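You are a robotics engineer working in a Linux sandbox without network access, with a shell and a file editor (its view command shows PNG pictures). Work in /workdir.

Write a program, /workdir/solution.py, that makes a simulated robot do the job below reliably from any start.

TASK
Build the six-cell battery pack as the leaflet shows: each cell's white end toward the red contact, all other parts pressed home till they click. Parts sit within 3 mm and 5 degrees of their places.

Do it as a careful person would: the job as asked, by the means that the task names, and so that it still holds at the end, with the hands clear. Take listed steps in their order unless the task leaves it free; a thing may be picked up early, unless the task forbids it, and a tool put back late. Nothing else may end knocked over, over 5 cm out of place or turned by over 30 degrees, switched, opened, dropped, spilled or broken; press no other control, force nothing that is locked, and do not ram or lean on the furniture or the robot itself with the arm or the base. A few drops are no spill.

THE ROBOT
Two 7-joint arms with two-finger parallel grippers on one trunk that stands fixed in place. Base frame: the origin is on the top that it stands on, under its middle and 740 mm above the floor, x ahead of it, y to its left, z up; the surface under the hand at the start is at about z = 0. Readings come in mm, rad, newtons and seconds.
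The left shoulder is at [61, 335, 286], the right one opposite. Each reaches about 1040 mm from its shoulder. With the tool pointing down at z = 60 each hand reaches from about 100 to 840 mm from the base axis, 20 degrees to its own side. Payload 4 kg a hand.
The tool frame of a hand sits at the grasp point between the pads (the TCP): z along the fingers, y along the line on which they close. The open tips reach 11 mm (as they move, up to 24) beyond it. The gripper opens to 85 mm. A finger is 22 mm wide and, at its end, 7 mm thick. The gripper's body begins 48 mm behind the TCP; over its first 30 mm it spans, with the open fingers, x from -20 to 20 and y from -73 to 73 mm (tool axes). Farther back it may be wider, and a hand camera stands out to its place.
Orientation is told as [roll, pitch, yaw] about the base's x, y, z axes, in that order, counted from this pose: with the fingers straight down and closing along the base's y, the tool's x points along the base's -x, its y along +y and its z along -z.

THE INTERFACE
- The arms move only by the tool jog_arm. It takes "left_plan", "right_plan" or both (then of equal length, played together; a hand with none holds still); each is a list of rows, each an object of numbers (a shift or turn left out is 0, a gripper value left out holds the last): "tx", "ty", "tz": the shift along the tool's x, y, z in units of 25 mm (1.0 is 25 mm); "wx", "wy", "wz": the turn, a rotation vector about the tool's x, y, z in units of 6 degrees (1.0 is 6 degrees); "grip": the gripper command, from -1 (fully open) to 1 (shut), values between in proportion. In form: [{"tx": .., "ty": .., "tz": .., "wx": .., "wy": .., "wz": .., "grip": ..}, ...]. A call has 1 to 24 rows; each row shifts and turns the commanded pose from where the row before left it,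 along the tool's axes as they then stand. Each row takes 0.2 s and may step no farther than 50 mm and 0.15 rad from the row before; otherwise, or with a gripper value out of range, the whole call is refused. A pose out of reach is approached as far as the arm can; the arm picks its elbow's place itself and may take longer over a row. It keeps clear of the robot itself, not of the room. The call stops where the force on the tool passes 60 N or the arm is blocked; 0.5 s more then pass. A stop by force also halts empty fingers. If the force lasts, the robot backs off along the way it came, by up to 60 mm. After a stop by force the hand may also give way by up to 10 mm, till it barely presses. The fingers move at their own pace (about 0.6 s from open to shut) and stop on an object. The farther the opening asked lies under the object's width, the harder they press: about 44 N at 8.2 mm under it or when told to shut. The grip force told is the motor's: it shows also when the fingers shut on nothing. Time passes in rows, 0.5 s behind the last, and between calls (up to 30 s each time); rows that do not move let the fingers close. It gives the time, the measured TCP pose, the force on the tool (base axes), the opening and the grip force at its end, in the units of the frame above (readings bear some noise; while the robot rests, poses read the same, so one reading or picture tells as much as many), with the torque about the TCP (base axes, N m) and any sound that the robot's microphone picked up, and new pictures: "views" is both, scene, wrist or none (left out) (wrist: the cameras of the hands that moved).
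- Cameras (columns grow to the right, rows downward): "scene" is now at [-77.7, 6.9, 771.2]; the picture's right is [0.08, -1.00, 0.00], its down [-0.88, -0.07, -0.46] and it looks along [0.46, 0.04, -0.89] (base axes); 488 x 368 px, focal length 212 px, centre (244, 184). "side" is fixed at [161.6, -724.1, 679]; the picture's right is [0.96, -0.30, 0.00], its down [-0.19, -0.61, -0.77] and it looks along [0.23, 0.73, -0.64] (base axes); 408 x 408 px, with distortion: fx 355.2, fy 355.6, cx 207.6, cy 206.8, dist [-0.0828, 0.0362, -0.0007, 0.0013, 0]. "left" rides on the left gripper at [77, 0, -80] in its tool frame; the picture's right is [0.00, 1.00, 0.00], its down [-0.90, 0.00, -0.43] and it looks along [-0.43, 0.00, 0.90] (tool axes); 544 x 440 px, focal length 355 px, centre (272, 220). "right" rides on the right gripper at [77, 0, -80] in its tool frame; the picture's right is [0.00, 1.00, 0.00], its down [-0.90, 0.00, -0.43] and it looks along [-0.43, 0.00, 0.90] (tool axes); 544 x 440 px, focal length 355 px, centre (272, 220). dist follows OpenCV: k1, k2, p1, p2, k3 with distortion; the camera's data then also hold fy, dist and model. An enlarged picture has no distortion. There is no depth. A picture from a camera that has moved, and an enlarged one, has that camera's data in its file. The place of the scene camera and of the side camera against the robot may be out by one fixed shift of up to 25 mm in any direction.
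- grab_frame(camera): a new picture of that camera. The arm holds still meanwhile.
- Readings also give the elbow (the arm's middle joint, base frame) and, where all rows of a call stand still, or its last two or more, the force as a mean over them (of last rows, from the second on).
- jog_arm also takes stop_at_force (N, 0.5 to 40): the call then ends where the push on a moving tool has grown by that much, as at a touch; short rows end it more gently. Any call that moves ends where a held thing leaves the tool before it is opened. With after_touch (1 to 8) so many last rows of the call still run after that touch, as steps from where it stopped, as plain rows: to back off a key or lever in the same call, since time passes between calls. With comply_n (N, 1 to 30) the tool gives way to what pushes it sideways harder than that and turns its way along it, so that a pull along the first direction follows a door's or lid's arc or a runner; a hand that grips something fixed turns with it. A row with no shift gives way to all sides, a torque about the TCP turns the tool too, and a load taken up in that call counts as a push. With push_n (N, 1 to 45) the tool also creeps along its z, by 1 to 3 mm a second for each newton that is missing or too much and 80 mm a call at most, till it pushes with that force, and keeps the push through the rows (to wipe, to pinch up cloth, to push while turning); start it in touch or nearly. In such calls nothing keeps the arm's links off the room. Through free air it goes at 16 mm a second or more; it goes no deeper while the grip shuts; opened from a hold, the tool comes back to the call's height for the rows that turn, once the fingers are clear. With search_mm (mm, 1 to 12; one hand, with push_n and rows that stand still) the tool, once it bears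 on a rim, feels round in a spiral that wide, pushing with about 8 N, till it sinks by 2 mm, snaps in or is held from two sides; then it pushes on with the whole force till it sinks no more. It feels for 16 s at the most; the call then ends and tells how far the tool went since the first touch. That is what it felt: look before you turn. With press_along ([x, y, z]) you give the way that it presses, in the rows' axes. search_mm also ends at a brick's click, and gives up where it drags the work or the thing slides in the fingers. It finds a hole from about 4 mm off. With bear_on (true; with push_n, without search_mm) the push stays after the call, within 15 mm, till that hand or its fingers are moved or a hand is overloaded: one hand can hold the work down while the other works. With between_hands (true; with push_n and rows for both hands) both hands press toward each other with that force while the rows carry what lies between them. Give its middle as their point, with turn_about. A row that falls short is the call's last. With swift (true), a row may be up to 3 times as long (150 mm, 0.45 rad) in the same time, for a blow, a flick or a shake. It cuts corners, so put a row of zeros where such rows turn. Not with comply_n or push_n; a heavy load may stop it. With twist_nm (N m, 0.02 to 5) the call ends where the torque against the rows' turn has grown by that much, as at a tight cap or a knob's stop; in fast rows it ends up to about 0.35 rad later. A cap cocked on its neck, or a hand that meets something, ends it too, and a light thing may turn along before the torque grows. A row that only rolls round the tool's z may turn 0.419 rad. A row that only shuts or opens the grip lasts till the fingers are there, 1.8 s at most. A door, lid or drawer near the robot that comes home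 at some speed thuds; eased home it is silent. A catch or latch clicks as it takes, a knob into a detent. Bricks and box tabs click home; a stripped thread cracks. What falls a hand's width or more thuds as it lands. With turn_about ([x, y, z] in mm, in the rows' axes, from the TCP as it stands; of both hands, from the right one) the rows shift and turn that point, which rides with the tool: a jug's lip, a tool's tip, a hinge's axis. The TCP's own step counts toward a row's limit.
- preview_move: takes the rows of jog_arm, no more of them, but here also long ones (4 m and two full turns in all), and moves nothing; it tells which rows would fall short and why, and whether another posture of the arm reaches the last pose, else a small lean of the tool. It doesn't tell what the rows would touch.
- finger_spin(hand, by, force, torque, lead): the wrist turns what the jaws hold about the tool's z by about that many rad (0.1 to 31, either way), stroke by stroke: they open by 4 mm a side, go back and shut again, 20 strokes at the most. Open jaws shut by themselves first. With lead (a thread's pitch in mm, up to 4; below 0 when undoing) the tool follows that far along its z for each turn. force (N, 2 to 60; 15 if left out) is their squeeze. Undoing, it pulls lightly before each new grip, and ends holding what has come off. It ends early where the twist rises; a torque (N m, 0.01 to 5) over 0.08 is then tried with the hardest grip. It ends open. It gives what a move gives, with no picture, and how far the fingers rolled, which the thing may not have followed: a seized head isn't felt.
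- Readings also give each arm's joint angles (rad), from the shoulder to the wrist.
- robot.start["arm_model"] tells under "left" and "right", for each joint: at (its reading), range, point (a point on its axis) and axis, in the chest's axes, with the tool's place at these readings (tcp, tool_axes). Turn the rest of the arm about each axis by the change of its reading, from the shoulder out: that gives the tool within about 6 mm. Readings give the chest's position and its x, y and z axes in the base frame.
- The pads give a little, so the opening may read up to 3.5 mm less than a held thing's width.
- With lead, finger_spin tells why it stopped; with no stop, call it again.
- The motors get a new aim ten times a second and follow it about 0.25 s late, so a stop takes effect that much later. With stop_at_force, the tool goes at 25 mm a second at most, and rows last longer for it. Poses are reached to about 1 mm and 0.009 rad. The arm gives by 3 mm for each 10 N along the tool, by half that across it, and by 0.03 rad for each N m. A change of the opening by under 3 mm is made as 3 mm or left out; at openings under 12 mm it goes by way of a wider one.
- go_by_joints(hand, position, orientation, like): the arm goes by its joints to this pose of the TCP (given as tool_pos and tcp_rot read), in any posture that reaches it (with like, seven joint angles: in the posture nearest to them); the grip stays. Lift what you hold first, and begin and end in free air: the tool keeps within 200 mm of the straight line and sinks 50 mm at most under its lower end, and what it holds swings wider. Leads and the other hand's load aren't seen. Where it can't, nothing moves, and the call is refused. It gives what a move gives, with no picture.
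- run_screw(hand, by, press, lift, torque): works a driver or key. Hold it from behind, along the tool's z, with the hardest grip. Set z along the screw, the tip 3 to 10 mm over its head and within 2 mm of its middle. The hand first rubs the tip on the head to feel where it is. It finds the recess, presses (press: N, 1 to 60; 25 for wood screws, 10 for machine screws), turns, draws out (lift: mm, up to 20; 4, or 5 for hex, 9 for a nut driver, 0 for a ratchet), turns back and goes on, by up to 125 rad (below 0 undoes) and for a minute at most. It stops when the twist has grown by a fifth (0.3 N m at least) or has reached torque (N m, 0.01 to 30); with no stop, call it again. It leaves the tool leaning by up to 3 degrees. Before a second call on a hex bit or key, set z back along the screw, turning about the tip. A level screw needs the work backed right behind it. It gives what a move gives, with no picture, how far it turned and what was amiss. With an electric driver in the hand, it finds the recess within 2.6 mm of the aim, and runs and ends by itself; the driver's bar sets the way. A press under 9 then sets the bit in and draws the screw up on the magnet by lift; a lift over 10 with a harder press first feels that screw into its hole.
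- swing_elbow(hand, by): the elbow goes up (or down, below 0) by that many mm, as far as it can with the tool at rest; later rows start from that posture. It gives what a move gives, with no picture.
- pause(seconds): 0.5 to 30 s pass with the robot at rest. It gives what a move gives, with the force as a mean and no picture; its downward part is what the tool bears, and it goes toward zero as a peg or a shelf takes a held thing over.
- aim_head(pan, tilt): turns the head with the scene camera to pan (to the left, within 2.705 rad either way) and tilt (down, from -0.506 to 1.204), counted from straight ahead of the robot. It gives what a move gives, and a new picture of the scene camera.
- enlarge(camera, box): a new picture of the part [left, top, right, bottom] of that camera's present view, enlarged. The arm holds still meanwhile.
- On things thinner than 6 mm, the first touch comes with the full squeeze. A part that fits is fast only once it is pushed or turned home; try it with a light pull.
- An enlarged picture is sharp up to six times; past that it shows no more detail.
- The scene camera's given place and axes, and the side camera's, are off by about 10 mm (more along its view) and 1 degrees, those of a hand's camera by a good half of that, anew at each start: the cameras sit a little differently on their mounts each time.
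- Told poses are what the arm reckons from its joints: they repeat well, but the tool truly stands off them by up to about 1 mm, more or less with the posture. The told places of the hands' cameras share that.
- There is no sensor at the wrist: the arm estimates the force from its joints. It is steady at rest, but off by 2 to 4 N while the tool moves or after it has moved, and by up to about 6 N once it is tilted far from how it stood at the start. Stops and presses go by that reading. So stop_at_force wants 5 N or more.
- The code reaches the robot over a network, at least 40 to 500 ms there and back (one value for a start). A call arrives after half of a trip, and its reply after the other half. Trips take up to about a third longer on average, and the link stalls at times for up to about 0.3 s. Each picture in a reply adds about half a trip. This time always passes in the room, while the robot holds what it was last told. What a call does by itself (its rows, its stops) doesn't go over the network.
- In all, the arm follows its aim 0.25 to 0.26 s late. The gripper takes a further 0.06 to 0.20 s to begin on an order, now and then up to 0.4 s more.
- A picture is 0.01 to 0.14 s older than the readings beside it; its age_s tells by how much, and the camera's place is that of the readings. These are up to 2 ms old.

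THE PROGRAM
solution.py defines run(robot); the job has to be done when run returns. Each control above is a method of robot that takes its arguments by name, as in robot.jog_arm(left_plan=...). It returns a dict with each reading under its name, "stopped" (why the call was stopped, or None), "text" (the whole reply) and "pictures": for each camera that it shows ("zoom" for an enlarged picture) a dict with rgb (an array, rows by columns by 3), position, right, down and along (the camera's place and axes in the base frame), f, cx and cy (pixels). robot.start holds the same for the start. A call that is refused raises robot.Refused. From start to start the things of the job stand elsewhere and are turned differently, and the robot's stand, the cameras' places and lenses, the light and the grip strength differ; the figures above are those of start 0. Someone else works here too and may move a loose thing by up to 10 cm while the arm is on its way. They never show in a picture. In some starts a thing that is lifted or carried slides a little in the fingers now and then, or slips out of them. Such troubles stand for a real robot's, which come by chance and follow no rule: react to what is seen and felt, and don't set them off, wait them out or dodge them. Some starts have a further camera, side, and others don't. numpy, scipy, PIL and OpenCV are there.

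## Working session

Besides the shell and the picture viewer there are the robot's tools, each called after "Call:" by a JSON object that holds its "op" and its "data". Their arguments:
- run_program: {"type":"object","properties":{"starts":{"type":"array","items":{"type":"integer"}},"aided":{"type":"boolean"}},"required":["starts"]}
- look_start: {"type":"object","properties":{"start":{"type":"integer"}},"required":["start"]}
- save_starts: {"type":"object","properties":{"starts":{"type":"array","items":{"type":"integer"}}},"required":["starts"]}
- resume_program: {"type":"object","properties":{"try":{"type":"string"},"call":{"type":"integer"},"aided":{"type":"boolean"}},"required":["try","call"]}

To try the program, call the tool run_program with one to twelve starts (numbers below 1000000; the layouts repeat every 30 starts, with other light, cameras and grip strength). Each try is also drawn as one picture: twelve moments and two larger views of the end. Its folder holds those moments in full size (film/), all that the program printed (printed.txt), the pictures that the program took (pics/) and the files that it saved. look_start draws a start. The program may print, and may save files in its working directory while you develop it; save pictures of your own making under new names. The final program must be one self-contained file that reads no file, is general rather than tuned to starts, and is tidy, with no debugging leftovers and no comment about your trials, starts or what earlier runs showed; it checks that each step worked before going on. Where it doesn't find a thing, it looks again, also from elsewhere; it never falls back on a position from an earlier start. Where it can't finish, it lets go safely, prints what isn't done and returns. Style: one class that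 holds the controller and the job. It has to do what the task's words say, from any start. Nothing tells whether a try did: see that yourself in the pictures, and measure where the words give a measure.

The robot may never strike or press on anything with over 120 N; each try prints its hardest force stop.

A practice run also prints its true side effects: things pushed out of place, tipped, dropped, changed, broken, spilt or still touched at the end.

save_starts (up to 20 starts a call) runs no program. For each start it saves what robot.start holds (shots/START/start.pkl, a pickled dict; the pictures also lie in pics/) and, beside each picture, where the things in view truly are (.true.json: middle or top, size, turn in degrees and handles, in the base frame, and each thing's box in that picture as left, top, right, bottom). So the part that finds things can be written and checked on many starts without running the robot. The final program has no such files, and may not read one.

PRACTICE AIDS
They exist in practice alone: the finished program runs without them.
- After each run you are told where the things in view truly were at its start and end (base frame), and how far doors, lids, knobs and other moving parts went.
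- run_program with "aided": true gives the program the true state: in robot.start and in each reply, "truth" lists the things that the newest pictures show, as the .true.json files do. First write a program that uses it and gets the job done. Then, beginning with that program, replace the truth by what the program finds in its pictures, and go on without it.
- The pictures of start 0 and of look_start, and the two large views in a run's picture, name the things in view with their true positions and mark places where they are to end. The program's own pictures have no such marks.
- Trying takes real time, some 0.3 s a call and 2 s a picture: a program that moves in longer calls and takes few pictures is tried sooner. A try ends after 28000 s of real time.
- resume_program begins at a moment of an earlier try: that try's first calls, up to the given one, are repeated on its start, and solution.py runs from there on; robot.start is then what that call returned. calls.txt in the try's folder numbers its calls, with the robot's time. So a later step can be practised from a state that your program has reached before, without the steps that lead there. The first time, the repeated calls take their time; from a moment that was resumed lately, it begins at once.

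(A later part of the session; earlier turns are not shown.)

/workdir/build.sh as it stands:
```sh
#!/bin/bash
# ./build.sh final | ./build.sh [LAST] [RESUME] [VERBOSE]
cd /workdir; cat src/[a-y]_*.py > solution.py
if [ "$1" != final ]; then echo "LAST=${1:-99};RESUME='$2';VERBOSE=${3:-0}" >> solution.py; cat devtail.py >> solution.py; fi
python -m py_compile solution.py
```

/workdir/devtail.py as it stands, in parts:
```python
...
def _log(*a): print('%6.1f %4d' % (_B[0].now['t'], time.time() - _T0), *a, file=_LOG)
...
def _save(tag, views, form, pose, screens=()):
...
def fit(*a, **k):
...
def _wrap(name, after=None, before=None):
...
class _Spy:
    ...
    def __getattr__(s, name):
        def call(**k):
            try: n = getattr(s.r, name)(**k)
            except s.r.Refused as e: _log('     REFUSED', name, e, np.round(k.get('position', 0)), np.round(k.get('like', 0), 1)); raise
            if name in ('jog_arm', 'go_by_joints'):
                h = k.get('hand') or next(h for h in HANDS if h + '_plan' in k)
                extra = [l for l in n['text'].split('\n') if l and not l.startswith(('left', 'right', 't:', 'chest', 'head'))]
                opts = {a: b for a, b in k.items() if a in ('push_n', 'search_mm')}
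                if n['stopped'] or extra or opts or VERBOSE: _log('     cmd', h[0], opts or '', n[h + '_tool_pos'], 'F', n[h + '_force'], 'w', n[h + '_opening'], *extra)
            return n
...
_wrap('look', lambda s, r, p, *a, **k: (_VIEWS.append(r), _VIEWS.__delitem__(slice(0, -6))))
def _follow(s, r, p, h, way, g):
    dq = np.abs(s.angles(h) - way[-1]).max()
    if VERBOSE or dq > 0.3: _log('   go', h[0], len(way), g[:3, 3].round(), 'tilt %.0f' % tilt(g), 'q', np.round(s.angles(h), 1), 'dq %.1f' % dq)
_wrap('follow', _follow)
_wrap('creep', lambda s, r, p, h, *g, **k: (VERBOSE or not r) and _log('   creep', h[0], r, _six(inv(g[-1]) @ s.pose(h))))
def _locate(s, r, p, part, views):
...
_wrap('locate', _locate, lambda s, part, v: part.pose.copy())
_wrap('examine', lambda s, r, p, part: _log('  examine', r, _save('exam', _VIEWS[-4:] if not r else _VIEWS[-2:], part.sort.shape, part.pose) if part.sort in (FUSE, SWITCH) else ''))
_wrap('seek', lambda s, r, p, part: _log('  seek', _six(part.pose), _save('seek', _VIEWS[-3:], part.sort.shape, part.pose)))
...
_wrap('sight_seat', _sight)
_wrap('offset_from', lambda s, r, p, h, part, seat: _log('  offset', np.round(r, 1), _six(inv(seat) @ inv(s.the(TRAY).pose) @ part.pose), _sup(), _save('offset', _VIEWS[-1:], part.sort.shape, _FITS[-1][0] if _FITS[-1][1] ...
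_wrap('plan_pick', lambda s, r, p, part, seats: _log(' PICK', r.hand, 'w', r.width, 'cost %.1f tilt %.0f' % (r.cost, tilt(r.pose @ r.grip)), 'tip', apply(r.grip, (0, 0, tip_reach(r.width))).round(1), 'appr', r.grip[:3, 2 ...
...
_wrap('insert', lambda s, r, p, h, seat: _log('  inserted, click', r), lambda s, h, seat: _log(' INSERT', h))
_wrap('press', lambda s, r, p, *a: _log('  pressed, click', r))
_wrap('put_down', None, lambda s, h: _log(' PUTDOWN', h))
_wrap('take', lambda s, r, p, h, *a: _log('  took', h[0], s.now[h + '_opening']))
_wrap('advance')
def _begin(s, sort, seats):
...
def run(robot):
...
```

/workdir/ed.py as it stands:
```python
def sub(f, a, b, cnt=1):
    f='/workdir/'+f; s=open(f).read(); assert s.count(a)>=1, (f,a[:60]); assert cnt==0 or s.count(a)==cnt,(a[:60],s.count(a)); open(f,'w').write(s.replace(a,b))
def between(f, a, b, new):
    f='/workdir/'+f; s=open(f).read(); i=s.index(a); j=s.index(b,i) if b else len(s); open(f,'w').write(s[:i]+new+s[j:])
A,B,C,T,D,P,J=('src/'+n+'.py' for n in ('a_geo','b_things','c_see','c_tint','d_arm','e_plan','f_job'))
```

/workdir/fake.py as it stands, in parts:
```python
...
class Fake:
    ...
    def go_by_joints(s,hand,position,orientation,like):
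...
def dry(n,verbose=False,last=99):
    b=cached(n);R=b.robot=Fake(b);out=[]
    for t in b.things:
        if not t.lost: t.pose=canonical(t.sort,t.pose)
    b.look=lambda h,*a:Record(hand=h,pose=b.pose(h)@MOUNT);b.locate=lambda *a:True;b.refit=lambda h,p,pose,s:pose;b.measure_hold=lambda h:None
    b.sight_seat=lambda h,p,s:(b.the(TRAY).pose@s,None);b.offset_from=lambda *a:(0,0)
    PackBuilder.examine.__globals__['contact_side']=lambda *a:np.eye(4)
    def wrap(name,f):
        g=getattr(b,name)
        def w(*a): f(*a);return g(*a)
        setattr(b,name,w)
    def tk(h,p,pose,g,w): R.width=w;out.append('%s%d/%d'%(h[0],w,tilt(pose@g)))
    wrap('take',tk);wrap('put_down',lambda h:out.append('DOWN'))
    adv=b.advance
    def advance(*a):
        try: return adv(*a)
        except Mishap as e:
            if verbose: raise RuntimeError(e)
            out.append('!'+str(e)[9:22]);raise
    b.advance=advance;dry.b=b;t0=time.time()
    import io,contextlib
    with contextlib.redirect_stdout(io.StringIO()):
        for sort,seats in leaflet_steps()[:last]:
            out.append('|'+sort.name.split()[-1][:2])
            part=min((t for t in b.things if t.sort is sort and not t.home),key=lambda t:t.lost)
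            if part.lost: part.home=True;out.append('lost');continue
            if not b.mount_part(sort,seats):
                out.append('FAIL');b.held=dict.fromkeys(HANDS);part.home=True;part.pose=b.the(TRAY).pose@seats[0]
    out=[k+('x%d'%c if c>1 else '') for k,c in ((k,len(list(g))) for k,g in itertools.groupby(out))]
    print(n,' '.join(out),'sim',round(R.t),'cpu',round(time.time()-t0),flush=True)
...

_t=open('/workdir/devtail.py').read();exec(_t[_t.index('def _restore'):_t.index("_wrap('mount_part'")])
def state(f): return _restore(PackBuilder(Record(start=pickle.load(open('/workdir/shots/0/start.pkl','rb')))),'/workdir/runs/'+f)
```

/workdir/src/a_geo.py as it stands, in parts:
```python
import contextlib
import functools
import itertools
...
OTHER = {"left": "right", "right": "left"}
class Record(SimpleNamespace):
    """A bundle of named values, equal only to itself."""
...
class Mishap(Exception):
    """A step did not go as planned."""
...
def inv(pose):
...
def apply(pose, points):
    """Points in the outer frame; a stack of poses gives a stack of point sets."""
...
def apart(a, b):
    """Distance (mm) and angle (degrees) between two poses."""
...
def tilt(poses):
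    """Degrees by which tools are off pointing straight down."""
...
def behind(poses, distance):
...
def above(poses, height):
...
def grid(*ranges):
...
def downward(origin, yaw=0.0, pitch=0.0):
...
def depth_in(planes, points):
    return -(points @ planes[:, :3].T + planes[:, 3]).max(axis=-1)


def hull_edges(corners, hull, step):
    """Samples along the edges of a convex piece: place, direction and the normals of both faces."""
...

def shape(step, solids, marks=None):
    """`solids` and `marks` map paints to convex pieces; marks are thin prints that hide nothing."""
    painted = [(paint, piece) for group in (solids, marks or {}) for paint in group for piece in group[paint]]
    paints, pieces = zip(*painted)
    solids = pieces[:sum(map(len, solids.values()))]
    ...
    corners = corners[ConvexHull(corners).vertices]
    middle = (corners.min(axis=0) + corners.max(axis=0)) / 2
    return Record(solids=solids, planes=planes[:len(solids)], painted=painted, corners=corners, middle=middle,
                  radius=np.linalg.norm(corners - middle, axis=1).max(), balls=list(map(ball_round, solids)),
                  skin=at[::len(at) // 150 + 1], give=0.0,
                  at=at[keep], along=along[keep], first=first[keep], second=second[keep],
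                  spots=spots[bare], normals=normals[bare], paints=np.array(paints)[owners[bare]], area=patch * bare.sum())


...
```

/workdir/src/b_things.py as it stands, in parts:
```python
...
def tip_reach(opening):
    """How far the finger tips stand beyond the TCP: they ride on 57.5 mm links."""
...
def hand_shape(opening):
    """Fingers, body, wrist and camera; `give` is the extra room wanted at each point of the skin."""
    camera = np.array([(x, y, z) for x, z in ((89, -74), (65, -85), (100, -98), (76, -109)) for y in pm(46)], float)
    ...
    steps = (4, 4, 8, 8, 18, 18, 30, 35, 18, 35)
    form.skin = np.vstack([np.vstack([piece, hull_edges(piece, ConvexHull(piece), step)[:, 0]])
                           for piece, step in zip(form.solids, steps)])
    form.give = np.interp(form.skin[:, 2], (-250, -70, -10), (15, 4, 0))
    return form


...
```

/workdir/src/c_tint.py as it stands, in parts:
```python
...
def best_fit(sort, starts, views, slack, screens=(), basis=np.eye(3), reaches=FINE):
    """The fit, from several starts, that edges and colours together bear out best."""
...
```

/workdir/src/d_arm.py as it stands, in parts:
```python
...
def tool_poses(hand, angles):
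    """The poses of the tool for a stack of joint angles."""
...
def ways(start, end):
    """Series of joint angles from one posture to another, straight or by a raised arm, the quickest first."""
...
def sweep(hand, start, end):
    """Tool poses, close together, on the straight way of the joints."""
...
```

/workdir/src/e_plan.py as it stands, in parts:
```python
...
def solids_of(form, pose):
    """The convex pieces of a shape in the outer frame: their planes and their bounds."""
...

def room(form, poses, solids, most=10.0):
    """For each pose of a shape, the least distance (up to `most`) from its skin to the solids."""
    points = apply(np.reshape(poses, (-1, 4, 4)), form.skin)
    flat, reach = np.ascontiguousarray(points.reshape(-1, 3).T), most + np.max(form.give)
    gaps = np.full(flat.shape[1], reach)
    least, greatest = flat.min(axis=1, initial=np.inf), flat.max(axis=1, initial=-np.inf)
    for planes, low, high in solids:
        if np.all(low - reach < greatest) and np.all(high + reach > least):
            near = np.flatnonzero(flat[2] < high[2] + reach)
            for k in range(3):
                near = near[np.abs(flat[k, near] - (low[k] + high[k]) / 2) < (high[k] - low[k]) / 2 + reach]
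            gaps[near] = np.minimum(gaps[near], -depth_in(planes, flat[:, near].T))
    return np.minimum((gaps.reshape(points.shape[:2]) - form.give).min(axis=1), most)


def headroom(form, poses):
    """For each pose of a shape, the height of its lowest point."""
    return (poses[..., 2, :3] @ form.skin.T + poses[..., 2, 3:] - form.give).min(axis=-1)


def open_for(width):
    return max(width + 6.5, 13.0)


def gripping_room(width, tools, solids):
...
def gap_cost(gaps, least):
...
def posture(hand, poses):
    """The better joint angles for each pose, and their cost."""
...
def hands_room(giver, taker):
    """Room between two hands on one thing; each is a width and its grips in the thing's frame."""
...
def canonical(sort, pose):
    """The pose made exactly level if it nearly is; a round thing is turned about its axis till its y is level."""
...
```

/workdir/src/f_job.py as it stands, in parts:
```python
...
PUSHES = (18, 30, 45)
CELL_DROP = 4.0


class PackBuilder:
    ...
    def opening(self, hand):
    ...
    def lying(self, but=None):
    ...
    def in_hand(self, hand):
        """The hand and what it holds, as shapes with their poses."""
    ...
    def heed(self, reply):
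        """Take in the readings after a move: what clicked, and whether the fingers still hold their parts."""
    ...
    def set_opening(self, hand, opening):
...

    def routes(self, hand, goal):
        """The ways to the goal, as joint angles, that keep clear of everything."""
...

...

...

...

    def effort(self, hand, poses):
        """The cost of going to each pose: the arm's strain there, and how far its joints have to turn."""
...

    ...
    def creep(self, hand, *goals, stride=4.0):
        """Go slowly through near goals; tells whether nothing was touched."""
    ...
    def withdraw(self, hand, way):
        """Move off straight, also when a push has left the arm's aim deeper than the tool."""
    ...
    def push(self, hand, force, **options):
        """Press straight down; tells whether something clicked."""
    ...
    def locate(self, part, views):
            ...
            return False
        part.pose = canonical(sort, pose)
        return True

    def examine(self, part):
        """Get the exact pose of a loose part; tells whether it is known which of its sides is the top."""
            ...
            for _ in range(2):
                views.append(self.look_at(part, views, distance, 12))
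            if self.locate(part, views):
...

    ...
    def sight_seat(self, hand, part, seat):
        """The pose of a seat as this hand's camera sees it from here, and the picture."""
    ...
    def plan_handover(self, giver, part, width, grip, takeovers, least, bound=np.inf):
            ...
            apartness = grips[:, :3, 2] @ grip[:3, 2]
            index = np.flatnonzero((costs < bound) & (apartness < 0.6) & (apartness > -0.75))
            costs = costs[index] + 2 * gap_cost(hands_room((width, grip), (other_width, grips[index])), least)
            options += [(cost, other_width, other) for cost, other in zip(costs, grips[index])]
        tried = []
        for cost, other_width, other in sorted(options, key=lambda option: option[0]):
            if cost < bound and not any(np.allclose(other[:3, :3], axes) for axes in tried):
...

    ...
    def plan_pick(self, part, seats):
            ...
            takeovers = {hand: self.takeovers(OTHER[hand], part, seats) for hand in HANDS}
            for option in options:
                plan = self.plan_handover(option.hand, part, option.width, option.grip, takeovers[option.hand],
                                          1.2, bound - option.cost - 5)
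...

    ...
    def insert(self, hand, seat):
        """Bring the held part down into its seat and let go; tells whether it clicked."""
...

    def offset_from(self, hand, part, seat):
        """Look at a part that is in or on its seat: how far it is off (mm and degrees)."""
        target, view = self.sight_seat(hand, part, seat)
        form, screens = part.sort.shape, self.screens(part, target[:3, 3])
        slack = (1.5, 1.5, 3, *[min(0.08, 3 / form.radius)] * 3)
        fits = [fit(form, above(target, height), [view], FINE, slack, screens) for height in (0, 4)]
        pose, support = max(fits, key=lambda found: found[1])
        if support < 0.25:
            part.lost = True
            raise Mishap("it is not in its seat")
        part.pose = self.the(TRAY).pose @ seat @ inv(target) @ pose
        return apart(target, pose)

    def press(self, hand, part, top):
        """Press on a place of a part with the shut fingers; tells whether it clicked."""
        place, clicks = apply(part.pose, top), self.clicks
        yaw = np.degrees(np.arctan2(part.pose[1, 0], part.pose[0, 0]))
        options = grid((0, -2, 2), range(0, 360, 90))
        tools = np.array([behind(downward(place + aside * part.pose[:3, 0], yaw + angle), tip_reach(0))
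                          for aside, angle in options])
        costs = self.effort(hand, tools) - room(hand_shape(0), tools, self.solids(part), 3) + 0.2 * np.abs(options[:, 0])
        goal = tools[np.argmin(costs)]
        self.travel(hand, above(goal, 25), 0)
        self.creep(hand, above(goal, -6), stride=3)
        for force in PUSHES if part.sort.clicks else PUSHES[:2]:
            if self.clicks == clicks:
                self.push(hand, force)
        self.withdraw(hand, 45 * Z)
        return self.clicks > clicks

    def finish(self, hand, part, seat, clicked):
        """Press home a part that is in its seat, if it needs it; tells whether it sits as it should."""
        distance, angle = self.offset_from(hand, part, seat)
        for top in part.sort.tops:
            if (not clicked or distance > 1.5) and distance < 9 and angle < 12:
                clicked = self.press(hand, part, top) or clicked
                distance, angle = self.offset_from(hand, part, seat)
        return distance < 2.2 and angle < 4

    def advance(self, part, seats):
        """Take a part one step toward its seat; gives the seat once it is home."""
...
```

```bash
cd /workdir && python - <<'E'
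from ed import *
between(J,'    def routes(self','    def effort','''    def route(self, hand, goal):
        """The quickest way to the goal, as joint angles, that keeps clear of everything."""
        start, end, hold = self.angles(hand), posture(hand, goal)[0], self.held[hand]
        solids = self.solids() + [solid for shown in self.in_hand(OTHER[hand]) for solid in solids_of(*shown)]
        loads = [(hand_shape(self.opening(hand)), np.eye(4))]
        loads += [(hold.part.sort.shape, inv(hold.grip))] if hold else []

        def gaps(poses):
            return np.min([np.minimum(room(form, poses @ place, solids, 20), headroom(form, poses @ place) - 15)
                           for form, place in loads], axis=0)
        ends = tool_poses(hand, np.array([start, end]))
        tightest = gaps(ends) - 2

        def clear(poses):
            wanted = (tightest + 0.1 * np.linalg.norm(poses[:, None, :3, 3] - ends[:, :3, 3], axis=2)).min(axis=1)
            return np.all(gaps(poses) >= np.minimum(wanted, 18))
        for way in ways(start, end):
            poses = np.vstack([sweep(hand, *leg) for leg in zip(way, way[1:])])
            if clear(poses[2::5]) and clear(poses):
                return way[1:]
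        raise Mishap("there is no free way for the arm")

    def hop(self, hand, angles, pose=None, halvings=4):
        """Turn the joints straight to these angles; what the robot won't do at once is done in halves."""
        pose = tool_poses(hand, angles[None])[0] if pose is None else pose
        try:
            self.heed(self.robot.go_by_joints(
                hand=hand, position=pose[:3, 3].tolist(), like=angles.tolist(),
                orientation=Rotation.from_matrix(pose[:3, :3] * (-1, 1, -1)).as_euler("xyz").tolist()))
        except self.robot.Refused:
            if not halvings:
                raise
            self.hop(hand, (self.angles(hand) + angles) / 2, None, halvings - 1)
            self.hop(hand, angles, pose, halvings - 1)
        self.aim[hand] = pose
        if apart(self.pose(hand), pose)[0] > 6:
            raise Mishap("the arm did not get to its goal")

    def travel(self, hand, goal, opening=None):
        """Go a long way through free air, with the fingers as narrow as they are at either end."""
        if opening is not None and opening < self.opening(hand) - 2:
            self.set_opening(hand, opening)
        *stops, end = self.route(hand, goal)
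        for angles in stops:
            self.hop(hand, angles)
        self.hop(hand, end, goal)
        if opening is not None and opening > self.opening(hand) + 2:
            self.set_opening(hand, opening)

''')
sub(J,'''        part.pose = canonical(sort, pose)
        return True

''','''        part.pose = pose
        self.relate(part, views)
        part.pose = canonical(sort, part.pose)
        return True

    def relate(self, part, views):
        """Make the poses of a part and of the things close by agree, as the same views show them."""
        gaps = {thing: room(part.sort.shape, part.pose, solids_of(thing.sort.shape, thing.pose), 20)[0]
                for thing in self.lying(part) if thing.sort is not LEAFLET and not thing.home}
        near, anchored = sorted((thing for thing in gaps if gaps[thing] < 20), key=gaps.get), False
        for thing in sorted(near, key=lambda thing: thing.sort not in FIXTURES):
            fixed, screens = thing.sort in FIXTURES, self.screens(thing, part.pose[:3, 3])
            seen, support = fit(thing.sort.shape, thing.pose, views, FINE,
                                (1.5, 1.5, 0.7, 1e-5, 1e-5, 1e-5 if fixed else 0.02), screens)
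            if support > 0.5 and not fixed:
                thing.pose = seen
            elif support > 0.5 and not anchored:
                anchored = True
                for shown in (part, *views):
                    shown.pose = thing.pose @ inv(seen) @ shown.pose

''')
sub(J,'views, distance, 12))','views, distance, 20))',2)
between(J,'    def offset_from','    def advance','''    def offset_from(self, hand, part, seat):
        """Look at a part that is in or on its seat: how far it is off (mm and degrees)."""
        target, view = self.sight_seat(hand, part, seat)
        slack = (1, 1, 3, *[min(0.08, 3 / part.sort.shape.radius)] * 3)
        pose, support = best_fit(part.sort, [above(target, height) for height in (0, 4, 8)], [view], slack,
                                 self.screens(part, target[:3, 3]))
        if support < 0.25:
            part.lost = True
            raise Mishap("it is not in its seat")
        part.pose = self.the(TRAY).pose @ seat @ inv(target) @ pose
        return apart(target, pose)

    def press(self, hand, part, seat, top):
        """Press on a place of a part with the shut fingers; gives how high it then stands over its due level."""
        pose, clicks = self.the(TRAY).pose @ seat, self.clicks
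        place, yaw = apply(pose, top), np.degrees(np.arctan2(pose[1, 0], pose[0, 0]))
        options = grid((0, -2, 2), range(0, 360, 90))
        tools = np.array([behind(downward(place + aside * pose[:3, 0], yaw + angle), tip_reach(0))
                          for aside, angle in options])
        costs = self.effort(hand, tools) - room(hand_shape(0), tools, self.solids(part), 3) + 0.2 * np.abs(options[:, 0])
        goal = tools[np.argmin(costs)]
        self.travel(hand, above(goal, 25), 0)
        self.creep(hand, above(goal, -1), stride=3)
        for force in PUSHES if part.sort.clicks else (10, 25):
            self.push(hand, force)
            height = self.pose(hand)[2, 3] - goal[2, 3]
            if self.clicks > clicks or height < SEATED and not part.sort.clicks:
                break
        self.withdraw(hand, 45 * Z)
        return height

    def finish(self, hand, part, seat, clicked):
        """Check a part that was put into its seat, and press it home unless it has clicked; tells whether it is home."""
        distance, angle = self.offset_from(hand, part, seat)
        if distance > 10 or angle > 12:
            return False
        if clicked and len(part.sort.tops) == 1 and distance < 3.5 and angle < 4:
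            return True
        clicks = self.clicks
        height = max(self.press(hand, part, seat, top) for top in part.sort.tops)
        return clicked or self.clicks > clicks or abs(height) < SEATED

''')
sub(J,'CELL_DROP = 4.0\n','CELL_DROP = 4.0\nSEATED = 1.4\n')
sub('src/a_geo.py','import contextlib\n','')
V='devtail.py'
between(V,"def _follow(","_wrap('creep'","""def _hop(s, r, p, h, q, *a):
    dq = np.abs(s.angles(h) - q).max()
    if VERBOSE or dq > 0.4: _log('   go', h[0], s.pose(h)[:3, 3].round(), 'tilt %.0f' % tilt(s.pose(h)), 'q', np.round(s.angles(h), 1), 'dq %.1f' % dq)
_wrap('hop', _hop)
_wrap('set_opening', lambda s, r, p, h, o: o == 0 and s.opening(h) > 0 and _log('  shut', h[0], s.now[h + '_opening']))
_wrap('relate', lambda s, r, p, part, v: np.abs(p - part.pose).max() > 0 and _log('  relate', (part.pose - p)[:3, 3].round(1)), lambda s, part, v: part.pose.copy())
""")
sub(V,"_wrap('take', lambda s, r, p, h, *a: _log('  took', h[0], s.now[h + '_opening']))\n","")
sub(V,"_log('  pressed, click', r)","_log('  pressed, height %.1f' % r)")
sub(V,"_FITS[-1][0] if _FITS[-1][1] > _FITS[-2][1] else _FITS[-2][0]","max(_FITS[-3:], key=lambda f: f[1])[0]")
sub(V,"_log('  examine', r, _save(","part.sort in (FUSE, SWITCH) and _log('  examine', r, _save(")
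sub(V,"except s.r.Refused as e: _log('     REFUSED', name, e, np.round(k.get('position', 0)), np.round(k.get('like', 0), 1)); raise","except s.r.Refused as e: _log('     REFUSED', name, np.round(k.get('position', 0)), np.round(k.get('like', 0), 1)); raise")
sub(V,"extra = [l for l in","extra = [l[:60] for l in")
sub('fake.py',"b.offset_from=lambda *a:(0,0)","b.finish=lambda *a:True")
E
cat > /tmp/t.py <<'E'
import sys;sys.path.insert(0,'/workdir')
from fake import *
import cProfile,pstats
cProfile.run('dry(9)','/tmp/p');s=pstats.Stats('/tmp/p');import io
for key,n in (('cumulative',28),('tottime',8)):
    o=io.StringIO();s.stream=o;s.sort_stats(key).print_stats(n);print('\n'.join(' '.join(l.split()[i][-32:] for i in (0,1,3,5)) for l in o.getvalue().splitlines() if len(l.split())>5 and l.split()[0][0].isdigit() and 'calls' not in l))
E
python /tmp/t.py
```

```text
9 |br l19/3 r52/45 |br l19/4 r52/45 |br r52/2 l5/52 |br l52/7 r5/30 |ce l18/0 |ce l18/0 |ce l18/0 |ce l18/0 |ce l18/0 |ce l18/0 |bo r28/0 |sw r19/13 l19/45 |fu r19/15 l19/44 |li r60/0 |pi r5/2 l13/37 |pi l5/0 r13/37 sim 950 cpu 230
1 0.000 230.521 {built-in
1 0.000 230.521 <string>:1(<module>)
1 0.001 230.521 /workdir/fake.py:18(dry)
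16 0.000 230.493 <string>:1766(mount_part)
24 0.000 230.492 /workdir/fake.py:32(advance)
24 0.002 230.492 <string>:1751(advance)
94107 94.954 202.811 <string>:934(room)
16 0.016 184.751 <string>:1648(pick)
16 0.121 183.713 <string>:1578(plan_pick)
18471 0.762 172.093 <string>:958(gripping_room)
152 0.058 111.796 <string>:1488(seating)
24 0.630 109.205 <string>:1498(takeovers)
167188 31.077 65.185 <string>:141(depth_in)
16 0.478 61.010 <string>:1554(pick_options)
3528406 43.913 43.913 {method
10372 0.598 42.269 <string>:1536(plan_handover)
18201 0.273 39.221 <string>:1023(hands_room)
1086088 0.578 37.781 {method
1086788 0.327 37.205 umpy/_core/_methods.py:41(_amax)
236 0.060 19.103 <string>:1017(grazing)
513299 14.481 14.801 <string>:63(apply)
215611 0.511 11.259 core/numeric.py:680(flatnonzero)
469847 0.338 10.633 ore/fromnumeric.py:51(_wrapfunc)
215611 0.135 10.156 ore/fromnumeric.py:2018(nonzero)
215611 9.784 9.784 {method
46058 1.201 6.820 <string>:927(solids_of)
94492 6.231 6.231 {built-in
96 0.018 6.180 <string>:1192(travel)
94107 94.954 202.811 <string>:934(room)
3528406 43.913 43.913 {method
167188 31.077 65.185 <string>:141(depth_in)
513299 14.481 14.801 <string>:63(apply)
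215611 9.784 9.784 {method
94492 6.231 6.231 {built-in
23 3.354 4.173 <string>:990(grips_on)
1934 2.357 2.803 <string>:949(headroom)
```

```bash
cd /workdir && python - <<'E'
from ed import *
sub(A,'''    return -(points @ planes[:, :3].T + planes[:, 3]).max(axis=-1)
''','''    """How deep points lie in a convex piece; below 0 outside."""
    return -(planes[:, :3] @ points.reshape(-1, 3).T + planes[:, 3:]).max(axis=0).reshape(points.shape[:-1])
''')
sub(A,'def shape(step','''def skin_of(points, give):
    """Points on a surface and the extra room wanted at each, in small patches of equal count."""
    patches = [np.arange(len(points))]
    while len(patches[0]) > 16:
        patches = [half for patch in patches for half in np.array_split(
            patch[np.argsort(points[patch, np.ptp(points[patch], axis=0).argmax()])], 2)]
    index = np.array([np.resize(patch, len(patches[0])) for patch in patches])
    middles = points[index].mean(axis=1)
    return Record(points=points[index], give=give[index], middles=middles,
                  radii=(np.linalg.norm(points[index] - middles[:, None], axis=2) + give[index]).max(axis=1))


def shape(step''')
sub(A,'''                  skin=at[::len(at) // 150 + 1], give=0.0,
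''','''                  skin=skin_of(sparse, np.zeros(len(sparse))),
''')
sub(A,'''    middle = (corners.min(axis=0) + corners.max(axis=0)) / 2
    return''','''    middle, sparse = (corners.min(axis=0) + corners.max(axis=0)) / 2, at[::len(at) // 250 + 1]
    return''')
sub(B,'''    form.skin = np.vstack([np.vstack([piece, hull_edges(piece, ConvexHull(piece), step)[:, 0]])
                           for piece, step in zip(form.solids, steps)])
    form.give = np.interp(form.skin[:, 2], (-250, -70, -10), (15, 4, 0))
''','''    points = np.vstack([np.vstack([piece, hull_edges(piece, ConvexHull(piece), step)[:, 0]])
                        for piece, step in zip(form.solids, steps)])
    form.skin = skin_of(points, np.interp(points[:, 2], (-250, -70, -10), (15, 4, 0)))
''')
sub(B,'"""Fingers, body, wrist and camera; `give` is the extra room wanted at each point of the skin."""','"""Fingers, body, wrist and camera; the farther from the tips, the more room they want."""')
between(P,'def room(form','def open_for','''def room(form, poses, solids, most=10.0):
    """For each pose of a shape, the least distance (up to `most`) from its skin to the solids."""
    poses, skin = np.reshape(poses, (-1, 4, 4)), form.skin
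    gaps, reach = np.full(len(poses), float(most)), np.tile(skin.radii + most, len(poses))
    middles = np.ascontiguousarray(apply(poses, skin.middles).reshape(-1, 3).T)
    lows, highs = middles - reach, middles + reach
    least, greatest = lows.min(axis=1, initial=np.inf), highs.max(axis=1, initial=-np.inf)
    for planes, low, high in solids:
        if all(low < greatest) and all(high > least):
            near = np.flatnonzero(np.all((lows < high[:, None]) & (highs > low[:, None]), axis=0))
            near = near[-depth_in(planes, middles[:, near].T) < reach[near]]
            pose, patch = np.divmod(near, len(skin.radii))
            distances = -depth_in(planes, apply(poses[pose], skin.points[patch])) - skin.give[patch]
            np.minimum.at(gaps, pose, distances.min(axis=1))
    return gaps


def headroom(form, poses):
    """For each pose of a shape, the height of its lowest point."""
    points, give = form.skin.points.reshape(-1, 3), form.skin.give.ravel()
    return (poses[..., 2, :3] @ points.T - give).min(axis=-1) + poses[..., 2, 3]


''')
sub(J,'''            for option in options:
                plan = self.plan_handover''','''            for option in (option for option in options if option.cost + 5 < bound):
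                plan = self.plan_handover''')
sub(J,'''            index = np.flatnonzero((costs < bound) & (apartness < 0.6) & (apartness > -0.75))
            costs = costs[index] + 2 * gap_cost(hands_room((width, grip), (other_width, grips[index])), least)
            options += [(cost, other_width, other) for cost, other in zip(costs, grips[index])]
''','''            index = np.flatnonzero((costs < bound) & (apartness < 0.6) & (apartness > -0.75))
            if len(index):
                costs = costs[index] + 2 * gap_cost(hands_room((width, grip), (other_width, grips[index])), least)
                options += [(cost, other_width, other) for cost, other in zip(costs, grips[index])]
''')
E
python /tmp/t.py | head -22
```

```text
9 |br l19/3 r52/45 |br l19/4 r52/45 |br r52/2 l5/52 |br l52/7 r5/30 |ce l18/0 |ce l18/0 |ce l18/0 |ce l18/0 |ce l18/0 |ce l18/0 |bo r28/0 |sw r19/13 l19/45 |fu r19/15 l19/44 |li r60/0 |pi r5/2 l13/37 |pi l5/0 r13/37 sim 951 cpu 76
1 0.000 76.327 {built-in
1 0.000 76.327 <string>:1(<module>)
1 0.000 76.327 /workdir/fake.py:18(dry)
16 0.000 76.314 <string>:1783(mount_part)
24 0.000 76.313 /workdir/fake.py:32(advance)
24 0.002 76.313 <string>:1768(advance)
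16 0.017 60.749 <string>:1665(pick)
16 0.109 59.593 <string>:1595(plan_pick)
25341 18.038 54.511 <string>:947(room)
4717 0.297 42.285 <string>:974(gripping_room)
24 0.619 27.225 <string>:1514(takeovers)
152 0.057 26.278 <string>:1504(seating)
397544 16.157 20.747 <string>:141(depth_in)
6644 0.303 19.658 <string>:1552(plan_handover)
16 0.482 19.109 <string>:1571(pick_options)
4447 0.127 17.326 <string>:1039(hands_room)
368225 8.367 8.898 <string>:63(apply)
1705695 8.784 8.784 {method
236 0.023 6.309 <string>:1033(grazing)
972634 0.456 5.588 {method
96 0.021 5.368 <string>:1208(travel)
```

```bash
cd /workdir && ./build.sh 99 && cat > show.sh <<'E'
#!/bin/bash
# show.sh RUN [from-part] [to-part]
sed -n "/PART ${2:-0} /,/PART ${3:-99} /p" /workdir/runs/$1/log.txt | cut -c1-6,12-165 | sed 's/  */ /g; s/\[ /[/g; s/ \]/]/g; s/_[0-9][0-9][a-z]*_[a-zA-Z_]*$//'
E
chmod +x show.sh
```

```text
(no output)
```

Call:
{"op": "run_program", "data": {"starts": [2,4]}}

```text
start 2: the program ran to its end; ended at 556 s after 300 calls; force stops 0; side effects: none; picture: runs/021_start2/film.png
truly, at the start (base frame, mm): lithium cell middle [321.0, 432.0, 17.0], turned -109.0 degrees; lithium cell middle [367.0, 417.0, 17.0], turned 71.0 degrees; lithium cell middle [412.0, 401.0, 17.0], turned -109.0 degrees; lithium cell middle [292.0, 345.0, 17.0], turned 71.0 degrees; lithium cell middle [337.0, 329.0, 17.0], turned 71.0 degrees; lithium cell middle [383.0, 314.0, 17.0], turned -109.0 degrees; blue contact bridge middle [198.0, -64.0, 3.0], turned -3.0 degrees; red contact bridge middle [323.0, 86.0, 3.0], turned -147.0 degrees; white contact bridge middle [222.0, -2.0, 3.0], turned 95.0 degrees; white contact bridge middle [292.0, -57.0, 3.0], turned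 42.0 degrees; protection board middle [517.0, 72.0, 21.0], turned -88.0 degrees; yellow fuse middle [531.0, -72.0, 3.0], turned 173.0 degrees; white thermal switch middle [267.0, -255.0, 3.0], turned 85.0 degrees; battery lid middle [216.0, 101.0, 7.0], turned -141.0 degrees; locking pin middle [224.0, -209.0, 7.0], turned 21.0 degrees; locking pin middle [364.0, -350.0, 7.0], turned -18.0 degrees
truly, at the end (base frame, mm): lithium cell middle [321.0, 432.0, 17.0], turned -109.0 degrees; lithium cell middle [367.0, 417.0, 17.0], turned 71.0 degrees; lithium cell middle [412.0, 401.0, 17.0], turned -109.0 degrees; lithium cell middle [292.0, 345.0, 17.0], turned 71.0 degrees; lithium cell middle [337.0, 329.0, 17.0], turned 71.0 degrees; lithium cell middle [383.0, 314.0, 17.0], turned -109.0 degrees; blue contact bridge middle [420.0, 173.0, 23.0], turned 90.0 degrees; red contact bridge middle [420.0, -43.0, 23.0], turned -90.0 degrees; white contact bridge middle [570.0, 93.0, 27.0], turned 77.0 degrees; white contact bridge middle [420.0, 29.0, 23.0], turned 91.0 degrees; protection board middle [519.0, 72.0, 21.0], turned -88.0 degrees; yellow fuse middle [531.0, -72.0, 3.0], turned 173.0 degrees; white thermal switch middle [267.0, -255.0, 3.0], turned 85.0 degrees; battery lid middle [216.0, 101.0, 7.0], turned -141.0 degrees; locking pin middle [224.0, -209.0, 7.0], turned 21.0 degrees; locking pin middle [364.0, -350.0, 7.0], turned -18.0 degrees
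3 placed; white bridge: it slipped out of the fingers; white bridge: it found no way there; nothing moved; white bridge: there is no free way for the arm; white bridge: it found no way there; nothing moved; white bridge: it found no way there; nothing moved; white bridge: there is no free way for the arm; white bridge: it found no way there; nothing moved; white bridge: there is no free way for the arm; white bridge: there is no free way for the arm; white bridge: there is no free way for the arm; white bridge: it found no way there; nothing moved; white bridge: it found no way there; nothing moved; whi real 425

start 4: the program ran to its end; ended at 2295 s after 1081 calls; force stops 0; side effects: none; picture: runs/021_start4/film.png
truly, at the start (base frame, mm): lithium cell middle [247.0, 323.0, 17.0], turned -92.0 degrees; lithium cell middle [295.0, 321.0, 17.0], turned 88.0 degrees; lithium cell middle [342.0, 319.0, 17.0], turned -92.0 degrees; lithium cell middle [243.0, 231.0, 17.0], turned 88.0 degrees; lithium cell middle [291.0, 229.0, 17.0], turned 88.0 degrees; lithium cell middle [339.0, 227.0, 17.0], turned -92.0 degrees; blue contact bridge middle [288.0, -333.0, 3.0], turned -81.0 degrees; red contact bridge middle [214.0, -54.0, 3.0], turned 148.0 degrees; white contact bridge middle [362.0, -88.0, 3.0], turned -165.0 degrees; white contact bridge middle [399.0, -434.0, 3.0], turned -66.0 degrees; protection board middle [524.0, -40.0, 21.0], turned -90.0 degrees; yellow fuse middle [508.0, -204.0, 3.0], turned -80.0 degrees; white thermal switch middle [476.0, 25.0, 3.0], turned 87.0 degrees; battery lid middle [284.0, 25.0, 7.0], turned -82.0 degrees; locking pin middle [530.0, -378.0, 7.0], turned -32.0 degrees; locking pin middle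 [294.0, -282.0, 7.0], turned -169.0 degrees
truly, at the end (base frame, mm): lithium cell middle [403.0, -107.0, 22.0], turned -90.0 degrees; lithium cell middle [438.0, -36.0, 22.0], turned -90.0 degrees; lithium cell middle [438.0, 36.0, 22.0], turned -90.0 degrees; lithium cell middle [403.0, 37.0, 22.0], turned -90.0 degrees; lithium cell middle [404.0, -36.0, 22.0], turned -90.0 degrees; lithium cell middle [438.0, -108.0, 22.0], turned -90.0 degrees; blue contact bridge middle [421.0, 72.0, 23.0], turned -90.0 degrees; red contact bridge middle [420.0, -144.0, 23.0], turned -90.0 degrees; white contact bridge middle [421.0, -72.0, 23.0], turned -90.0 degrees; white contact bridge middle [421.0, 0.0, 23.0], turned -90.0 degrees; protection board middle [421.0, -37.0, 31.0], turned -90.0 degrees; yellow fuse middle [420.0, -155.0, 23.0], turned 90.0 degrees; white thermal switch middle [421.0, 84.0, 23.0], turned 89.0 degrees; battery lid middle [421.0, -36.0, 29.0], turned -90.0 degrees; locking pin middle [421.0, 95.0, 34.0], turned 104.0 degrees; locking pin middle [420.0, -167.0, 34.0], turned 147.0 degrees
16 placed; board: the pictures do not bear out where it lies; board: it is nowhere to be seen; board: the pictures do not bear out where it lies; thermal switch: there is no room to grip it; lid: its place can't be made out; lid: its place can't be made out; lid: its place can't be made out; lid: its place can't be made out; lid: its place can't be made out; lid: its place can't be made out; pin: it has slid in the fingers; The pack is built. real 1703
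```

```bash
cd /workdir; ./show.sh 021_start4 9 13 | grep -v "INSERT\|shut" | cut -c1-140
```

```text
 667.2 PART 9 cell
 684.5 locate True [243.1 231.7 17.7 0. 0. 88.3] moved [0.9 0.6] (42 67 66 65 65 18) like 0.61 o076
 684.5 PICK right w 18.2 cost 0.9 tilt 0 tip [0. 0. -1.6] appr [0. 0. -1.]
 694.1 refit r [0.5 -0.1 -0.1] [0.1 -0. 0.] (73 65 79) o077
 699.9 hold r w 18.0 moved [-1.1 -0.1 -0.3] [0. 1.6 -0.] (85 43 84) o078
 709.3 hold r w 18.0 moved [0. 0.1 -0.1] [-0.1 -0. -0.3] (79 44 81) o079
 709.3 sight r [0.8 0.5 0.4] [0. 0.1 0.3] (64 64 62) o080
 715.9 inserted, click False
 715.9 sight r [1.2 0.8 -0.1] [0. 0. 0.] (54 73 58) o081
 715.9 offset [2.5 1.] [1.3 -0. 2.1 -0.4 -0.9 0.1] (54 73 58 94 78 70) o082
 721.1 cmd r {'push_n': 10} [403.7, 38.2, 55.6] F [-1.3, 0.5, 9.7] w 0.0
 724.3 pressed, height 0.2
 724.3 PART 10 board
 742.8 locate False [525.9 -38.9 8.5 0. 0. -0.] moved [0. 0.] (62 53 35 85 62 57) like -0.08 o083
 827.2 seek [522.6 -61.4 23.8 177. -0.2 29.7] o084
 847.7 locate False [522.6 -61.4 23.8 177. -0.2 29.7] moved [0. 0.] (56 57 76 38 56 57) like -0.07 o085
 933.5 seek [523.2 -48. 23.9 -178.4 -0.3 -19.9] o086
 950.0 locate False [523.2 -48. 23.9 -178.4 -0.3 -19.9] moved [0. 0.] (63 59 76 55 63 60) like 0.05 o087
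 950.0 MISHAP 88 Mishap('the pictures do not bear out where it lies') 
1108.7 MISHAP 89 Mishap('it is nowhere to be seen') 
1208.3 seek [523. -47.9 23.8 177.5 0.1 28.1] o090
1226.8 locate False [523. -47.9 23.8 177.5 0.1 28.1] moved [0. 0.] (79 71 76 80 78 71) like -0.09 o091
1314.3 seek [522.4 -54.1 24.4 176.5 -0.4 28.9] o092
1332.5 locate False [522.4 -54.1 24.4 176.5 -0.4 28.9] moved [0. 0.] (60 63 78 45 62 60) like -0.04 o093
1420.9 seek [521.4 -55.6 26.8 175.8 -0.9 28.5] o094
1438.5 locate False [521.4 -55.6 26.8 175.8 -0.9 28.5] moved [0. 0.] (68 66 88 52 68 66) like -0.08 o095
1438.5 MISHAP 96 Mishap('the pictures do not bear out where it lies') 
1524.3 seek [522.2 -23.2 26. 177.5 0. 29.1] o097
1544.3 relate [2.2 1.1 -0.3]
1544.3 locate True [526.2 -38.3 10.4 1.4 0.5 -179.9] moved [22. 162.2] (72 89 50 72 69 99) like 0.16 o098
1544.3 PICK right w 8.0 cost 0.3 tilt 1 tip [0. -0. 16.] appr [0. -0. -1.]
1556.7 refit r [-0.9 0.3 -0.3] [0. 0. -0.] (93 93 89) o099
1562.2 hold r w 8.5 moved [0.2 0. 0.6] [-0.7 0.7 -0.1] (85 67 84) o100
1563.9 hold r w 8.0 moved [5.6 -0.2 -2.4] [-0.2 3.6 -0.3] (82 77 85) o101
1563.9 sight r [1.3 -0.2 -0.2] [0. 0.1 -0.] (79 73 73) o102
1566.2 cmd r [422.8, -38.1, 63.1] F [-0.5, 1.1, 0.3] w 8.0 stopped in row 8 (right hand): the force on the tool changed
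1568.4 creep r False [-0.7 -0.1 -7.4 -0. 0.5 -0.4]
1568.4 cmd r {'push_n': 18} [422.2, -38.2, 59.8] F [-5.1, -3.6, 17.4] w 8.0
1570.2 cmd r {'push_n': 30} [422.2, -37.7, 59.7] F [-8.1, -5.7, 29.6] w 8.0
1572.0 cmd r {'push_n': 45} [422.3, -36.5, 54.5] F [-11.2, -4.8, 40.2] w 8.0
1578.0 inserted, click False
1578.0 sight r [1.2 -0.5 -0.2] [0.1 0.1 -0.] (79 78 77) o103
1578.0 offset [6.9 0.3] [-0. -0.2 6.9 -0.3 -0.2 -0.] (79 78 77 80 84 89) o104
1583.0 cmd r {'push_n': 18} [421.7, -33.8, 67.6] F [-3.6, -0.2, 18.0] w 0.0
1584.8 cmd r {'push_n': 30} [421.8, -33.7, 67.5] F [-6.3, -1.3, 29.6] w 0.0
1586.6 cmd r {'push_n': 45} [422.1, -33.5, 67.4] F [-8.2, -4.7, 44.2] w 0.0
1590.8 pressed, height 0.2
1590.8 PART 11 thermal switch
1602.7 relate [-0.5 -0. -0.3]
1602.7 locate True [476.7 26.4 5.1 -80.5 81.3 62.] moved [0.8 88.3] (59 73 51 62 58 69) like 0.68 o105
1610.7 examine False o106
1610.7 MISHAP 107 Mishap('there is no room to grip it') 
1622.5 relate [-0.5 -0. -0.1]
1622.5 locate True [476.8 25.6 4.6 -68.8 69.6 68.8] moved [0.9 15.8] (69 97 95 96 68 63) like 0.74 o108
1642.8 examine True o109
1642.8 PICK left w 19.0 cost 1.7 tilt 0 tip [2.2 -4.8 0.] appr [1. 0. 0.]
1660.7 refit l [-1. -0.7 -0.8] [0. -0. -0.] (97 98 76) o110
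1666.2 hold l w 19.0 moved [-0. 0.2 1.1] [0.1 -0.3 -0.3] (79 81 81) o111
1666.2 PUTDOWN left
1691.2 locate True [200.1 -29.7 3.9 -90.5 52.6 90.5] moved [1.3 0.2] (84 61 91 79 84 61) like 0.73 o112
1697.0 examine True o113
1697.0 PICK left w 19.0 cost 4.8 tilt 0 tip [2.2 0. -11.9] appr [1. 0. 0.]
1703.8 refit l [0.4 0.3 0.1] [0. 0. 0.1] (96 96 96) o114
1709.6 hold l w 19.0 moved [-0.3 -0.1 1.3] [-0.3 -0.2 -0.5] (83 69 82) o115
1709.6 HANDOVER from left w 19.0 cost 4.2 tip [-6. 0. 2.5] at [280. 160. 80.]
1723.7 hold l w 19.0 moved [-0.7 0.4 0.8] [0.6 -0.8 0.9] (91 26 31) o116
1723.7 refit r [1.1 3. 0.9] [0.8 -0.9 0.2] (41 97 98) o117
1734.8 hold r w 19.0 moved [-0.8 -0.4 0.4] [-0.7 0.5 -0.5] (84 66 60) o118
1741.1 hold r w 19.0 moved [-0.3 0. 0.3] [-0.4 0.4 -0.4] (83 82 83) o119
1741.1 sight r [1.3 0. -0.] [0.1 -0. -0.] (85 85 86) o120
1743.9 cmd r [421.9, 92.6, 50.1] F [-2.5, -0.6, -0.7] w 18.8 heard: snap stopped in row 4 (right hand): the force on the tool changed
1745.5 creep r False [-0.4 -0.5 -0.7 0.1 -0.1 0.2]
1747.9 inserted, click True
1747.9 sight r [1.4 0.3 -0.1] [0.1 -0. -0.] (85 84 49) o121
1747.9 offset [1.3 1.9] [-0.4 0. 1.2 0.2 -1.4 -1.2] (85 84 49 82 85 52) o122
1747.9 PART 12 yellow fuse
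1762.3 locate True [509.3 -203.2 4.4 7.1 89.8 -7.1] moved [1.3 2.8] (97 53 96 97 98 56) like 0.82 o123
1774.3 examine True o124
1774.3 PICK right w 19.0 cost 4.5 tilt 0 tip [2.2 0. -11.9] appr [1. 0. 0.]
1784.2 refit r [0.3 -0.1 -0.9] [0. 0. -0.1] (100 100 100) o125
1789.7 hold r w 19.0 moved [0.3 0.1 0.6] [0.3 0.3 -0.4] (96 53 59) o126
1789.7 HANDOVER from right w 19.0 cost 3.7 tip [5. 0. 1.7] at [360. 160. 80.]
1795.5 REFUSED go_by_joints [360. 135. 80.] [0.6 0.9 0. 2.1 1. -1. -0.1]
1806.4 hold r w 19.0 moved [-0. 0. 0.] [-0. -0.1 0.1] (96 53 62) o127
1806.4 refit l [-1. -0.7 0.6] [-0.4 -0.1 0.1] (94 95 94) o128
1823.1 hold l w 19.0 moved [-1.1 0.3 2.2] [0.7 0.7 0.1] (87 63 65) o129
1824.8 REFUSED go_by_joints [421. -160. 82.] [0.9 0.9 0. 1.1 0. 1.1 0.6]
1830.8 hold l w 19.0 moved [1.2 -0.4 -1.7] [-0.5 -0.5 -0.2] (83 63 62) o130
1830.8 sight l [-0.3 0.8 -0.2] [-0. -0. -0.] (83 82 57) o131
1835.0 cmd l {'push_n': 18} [421.0, -158.4, 48.1] F [-2.5, 3.8, 18.3] w 18.8 heard: snap
1840.3 inserted, click True
1840.3 sight l [-0.5 0.7 -0.1] [-0. -0. -0.] (85 85 58) o132
1840.3 offset [2. 2.7] [0.6 0.1 1.9 0.7 2.5 -0.6] (85 85 58 83 84 50) o133
1840.3 PART 13 lid
```

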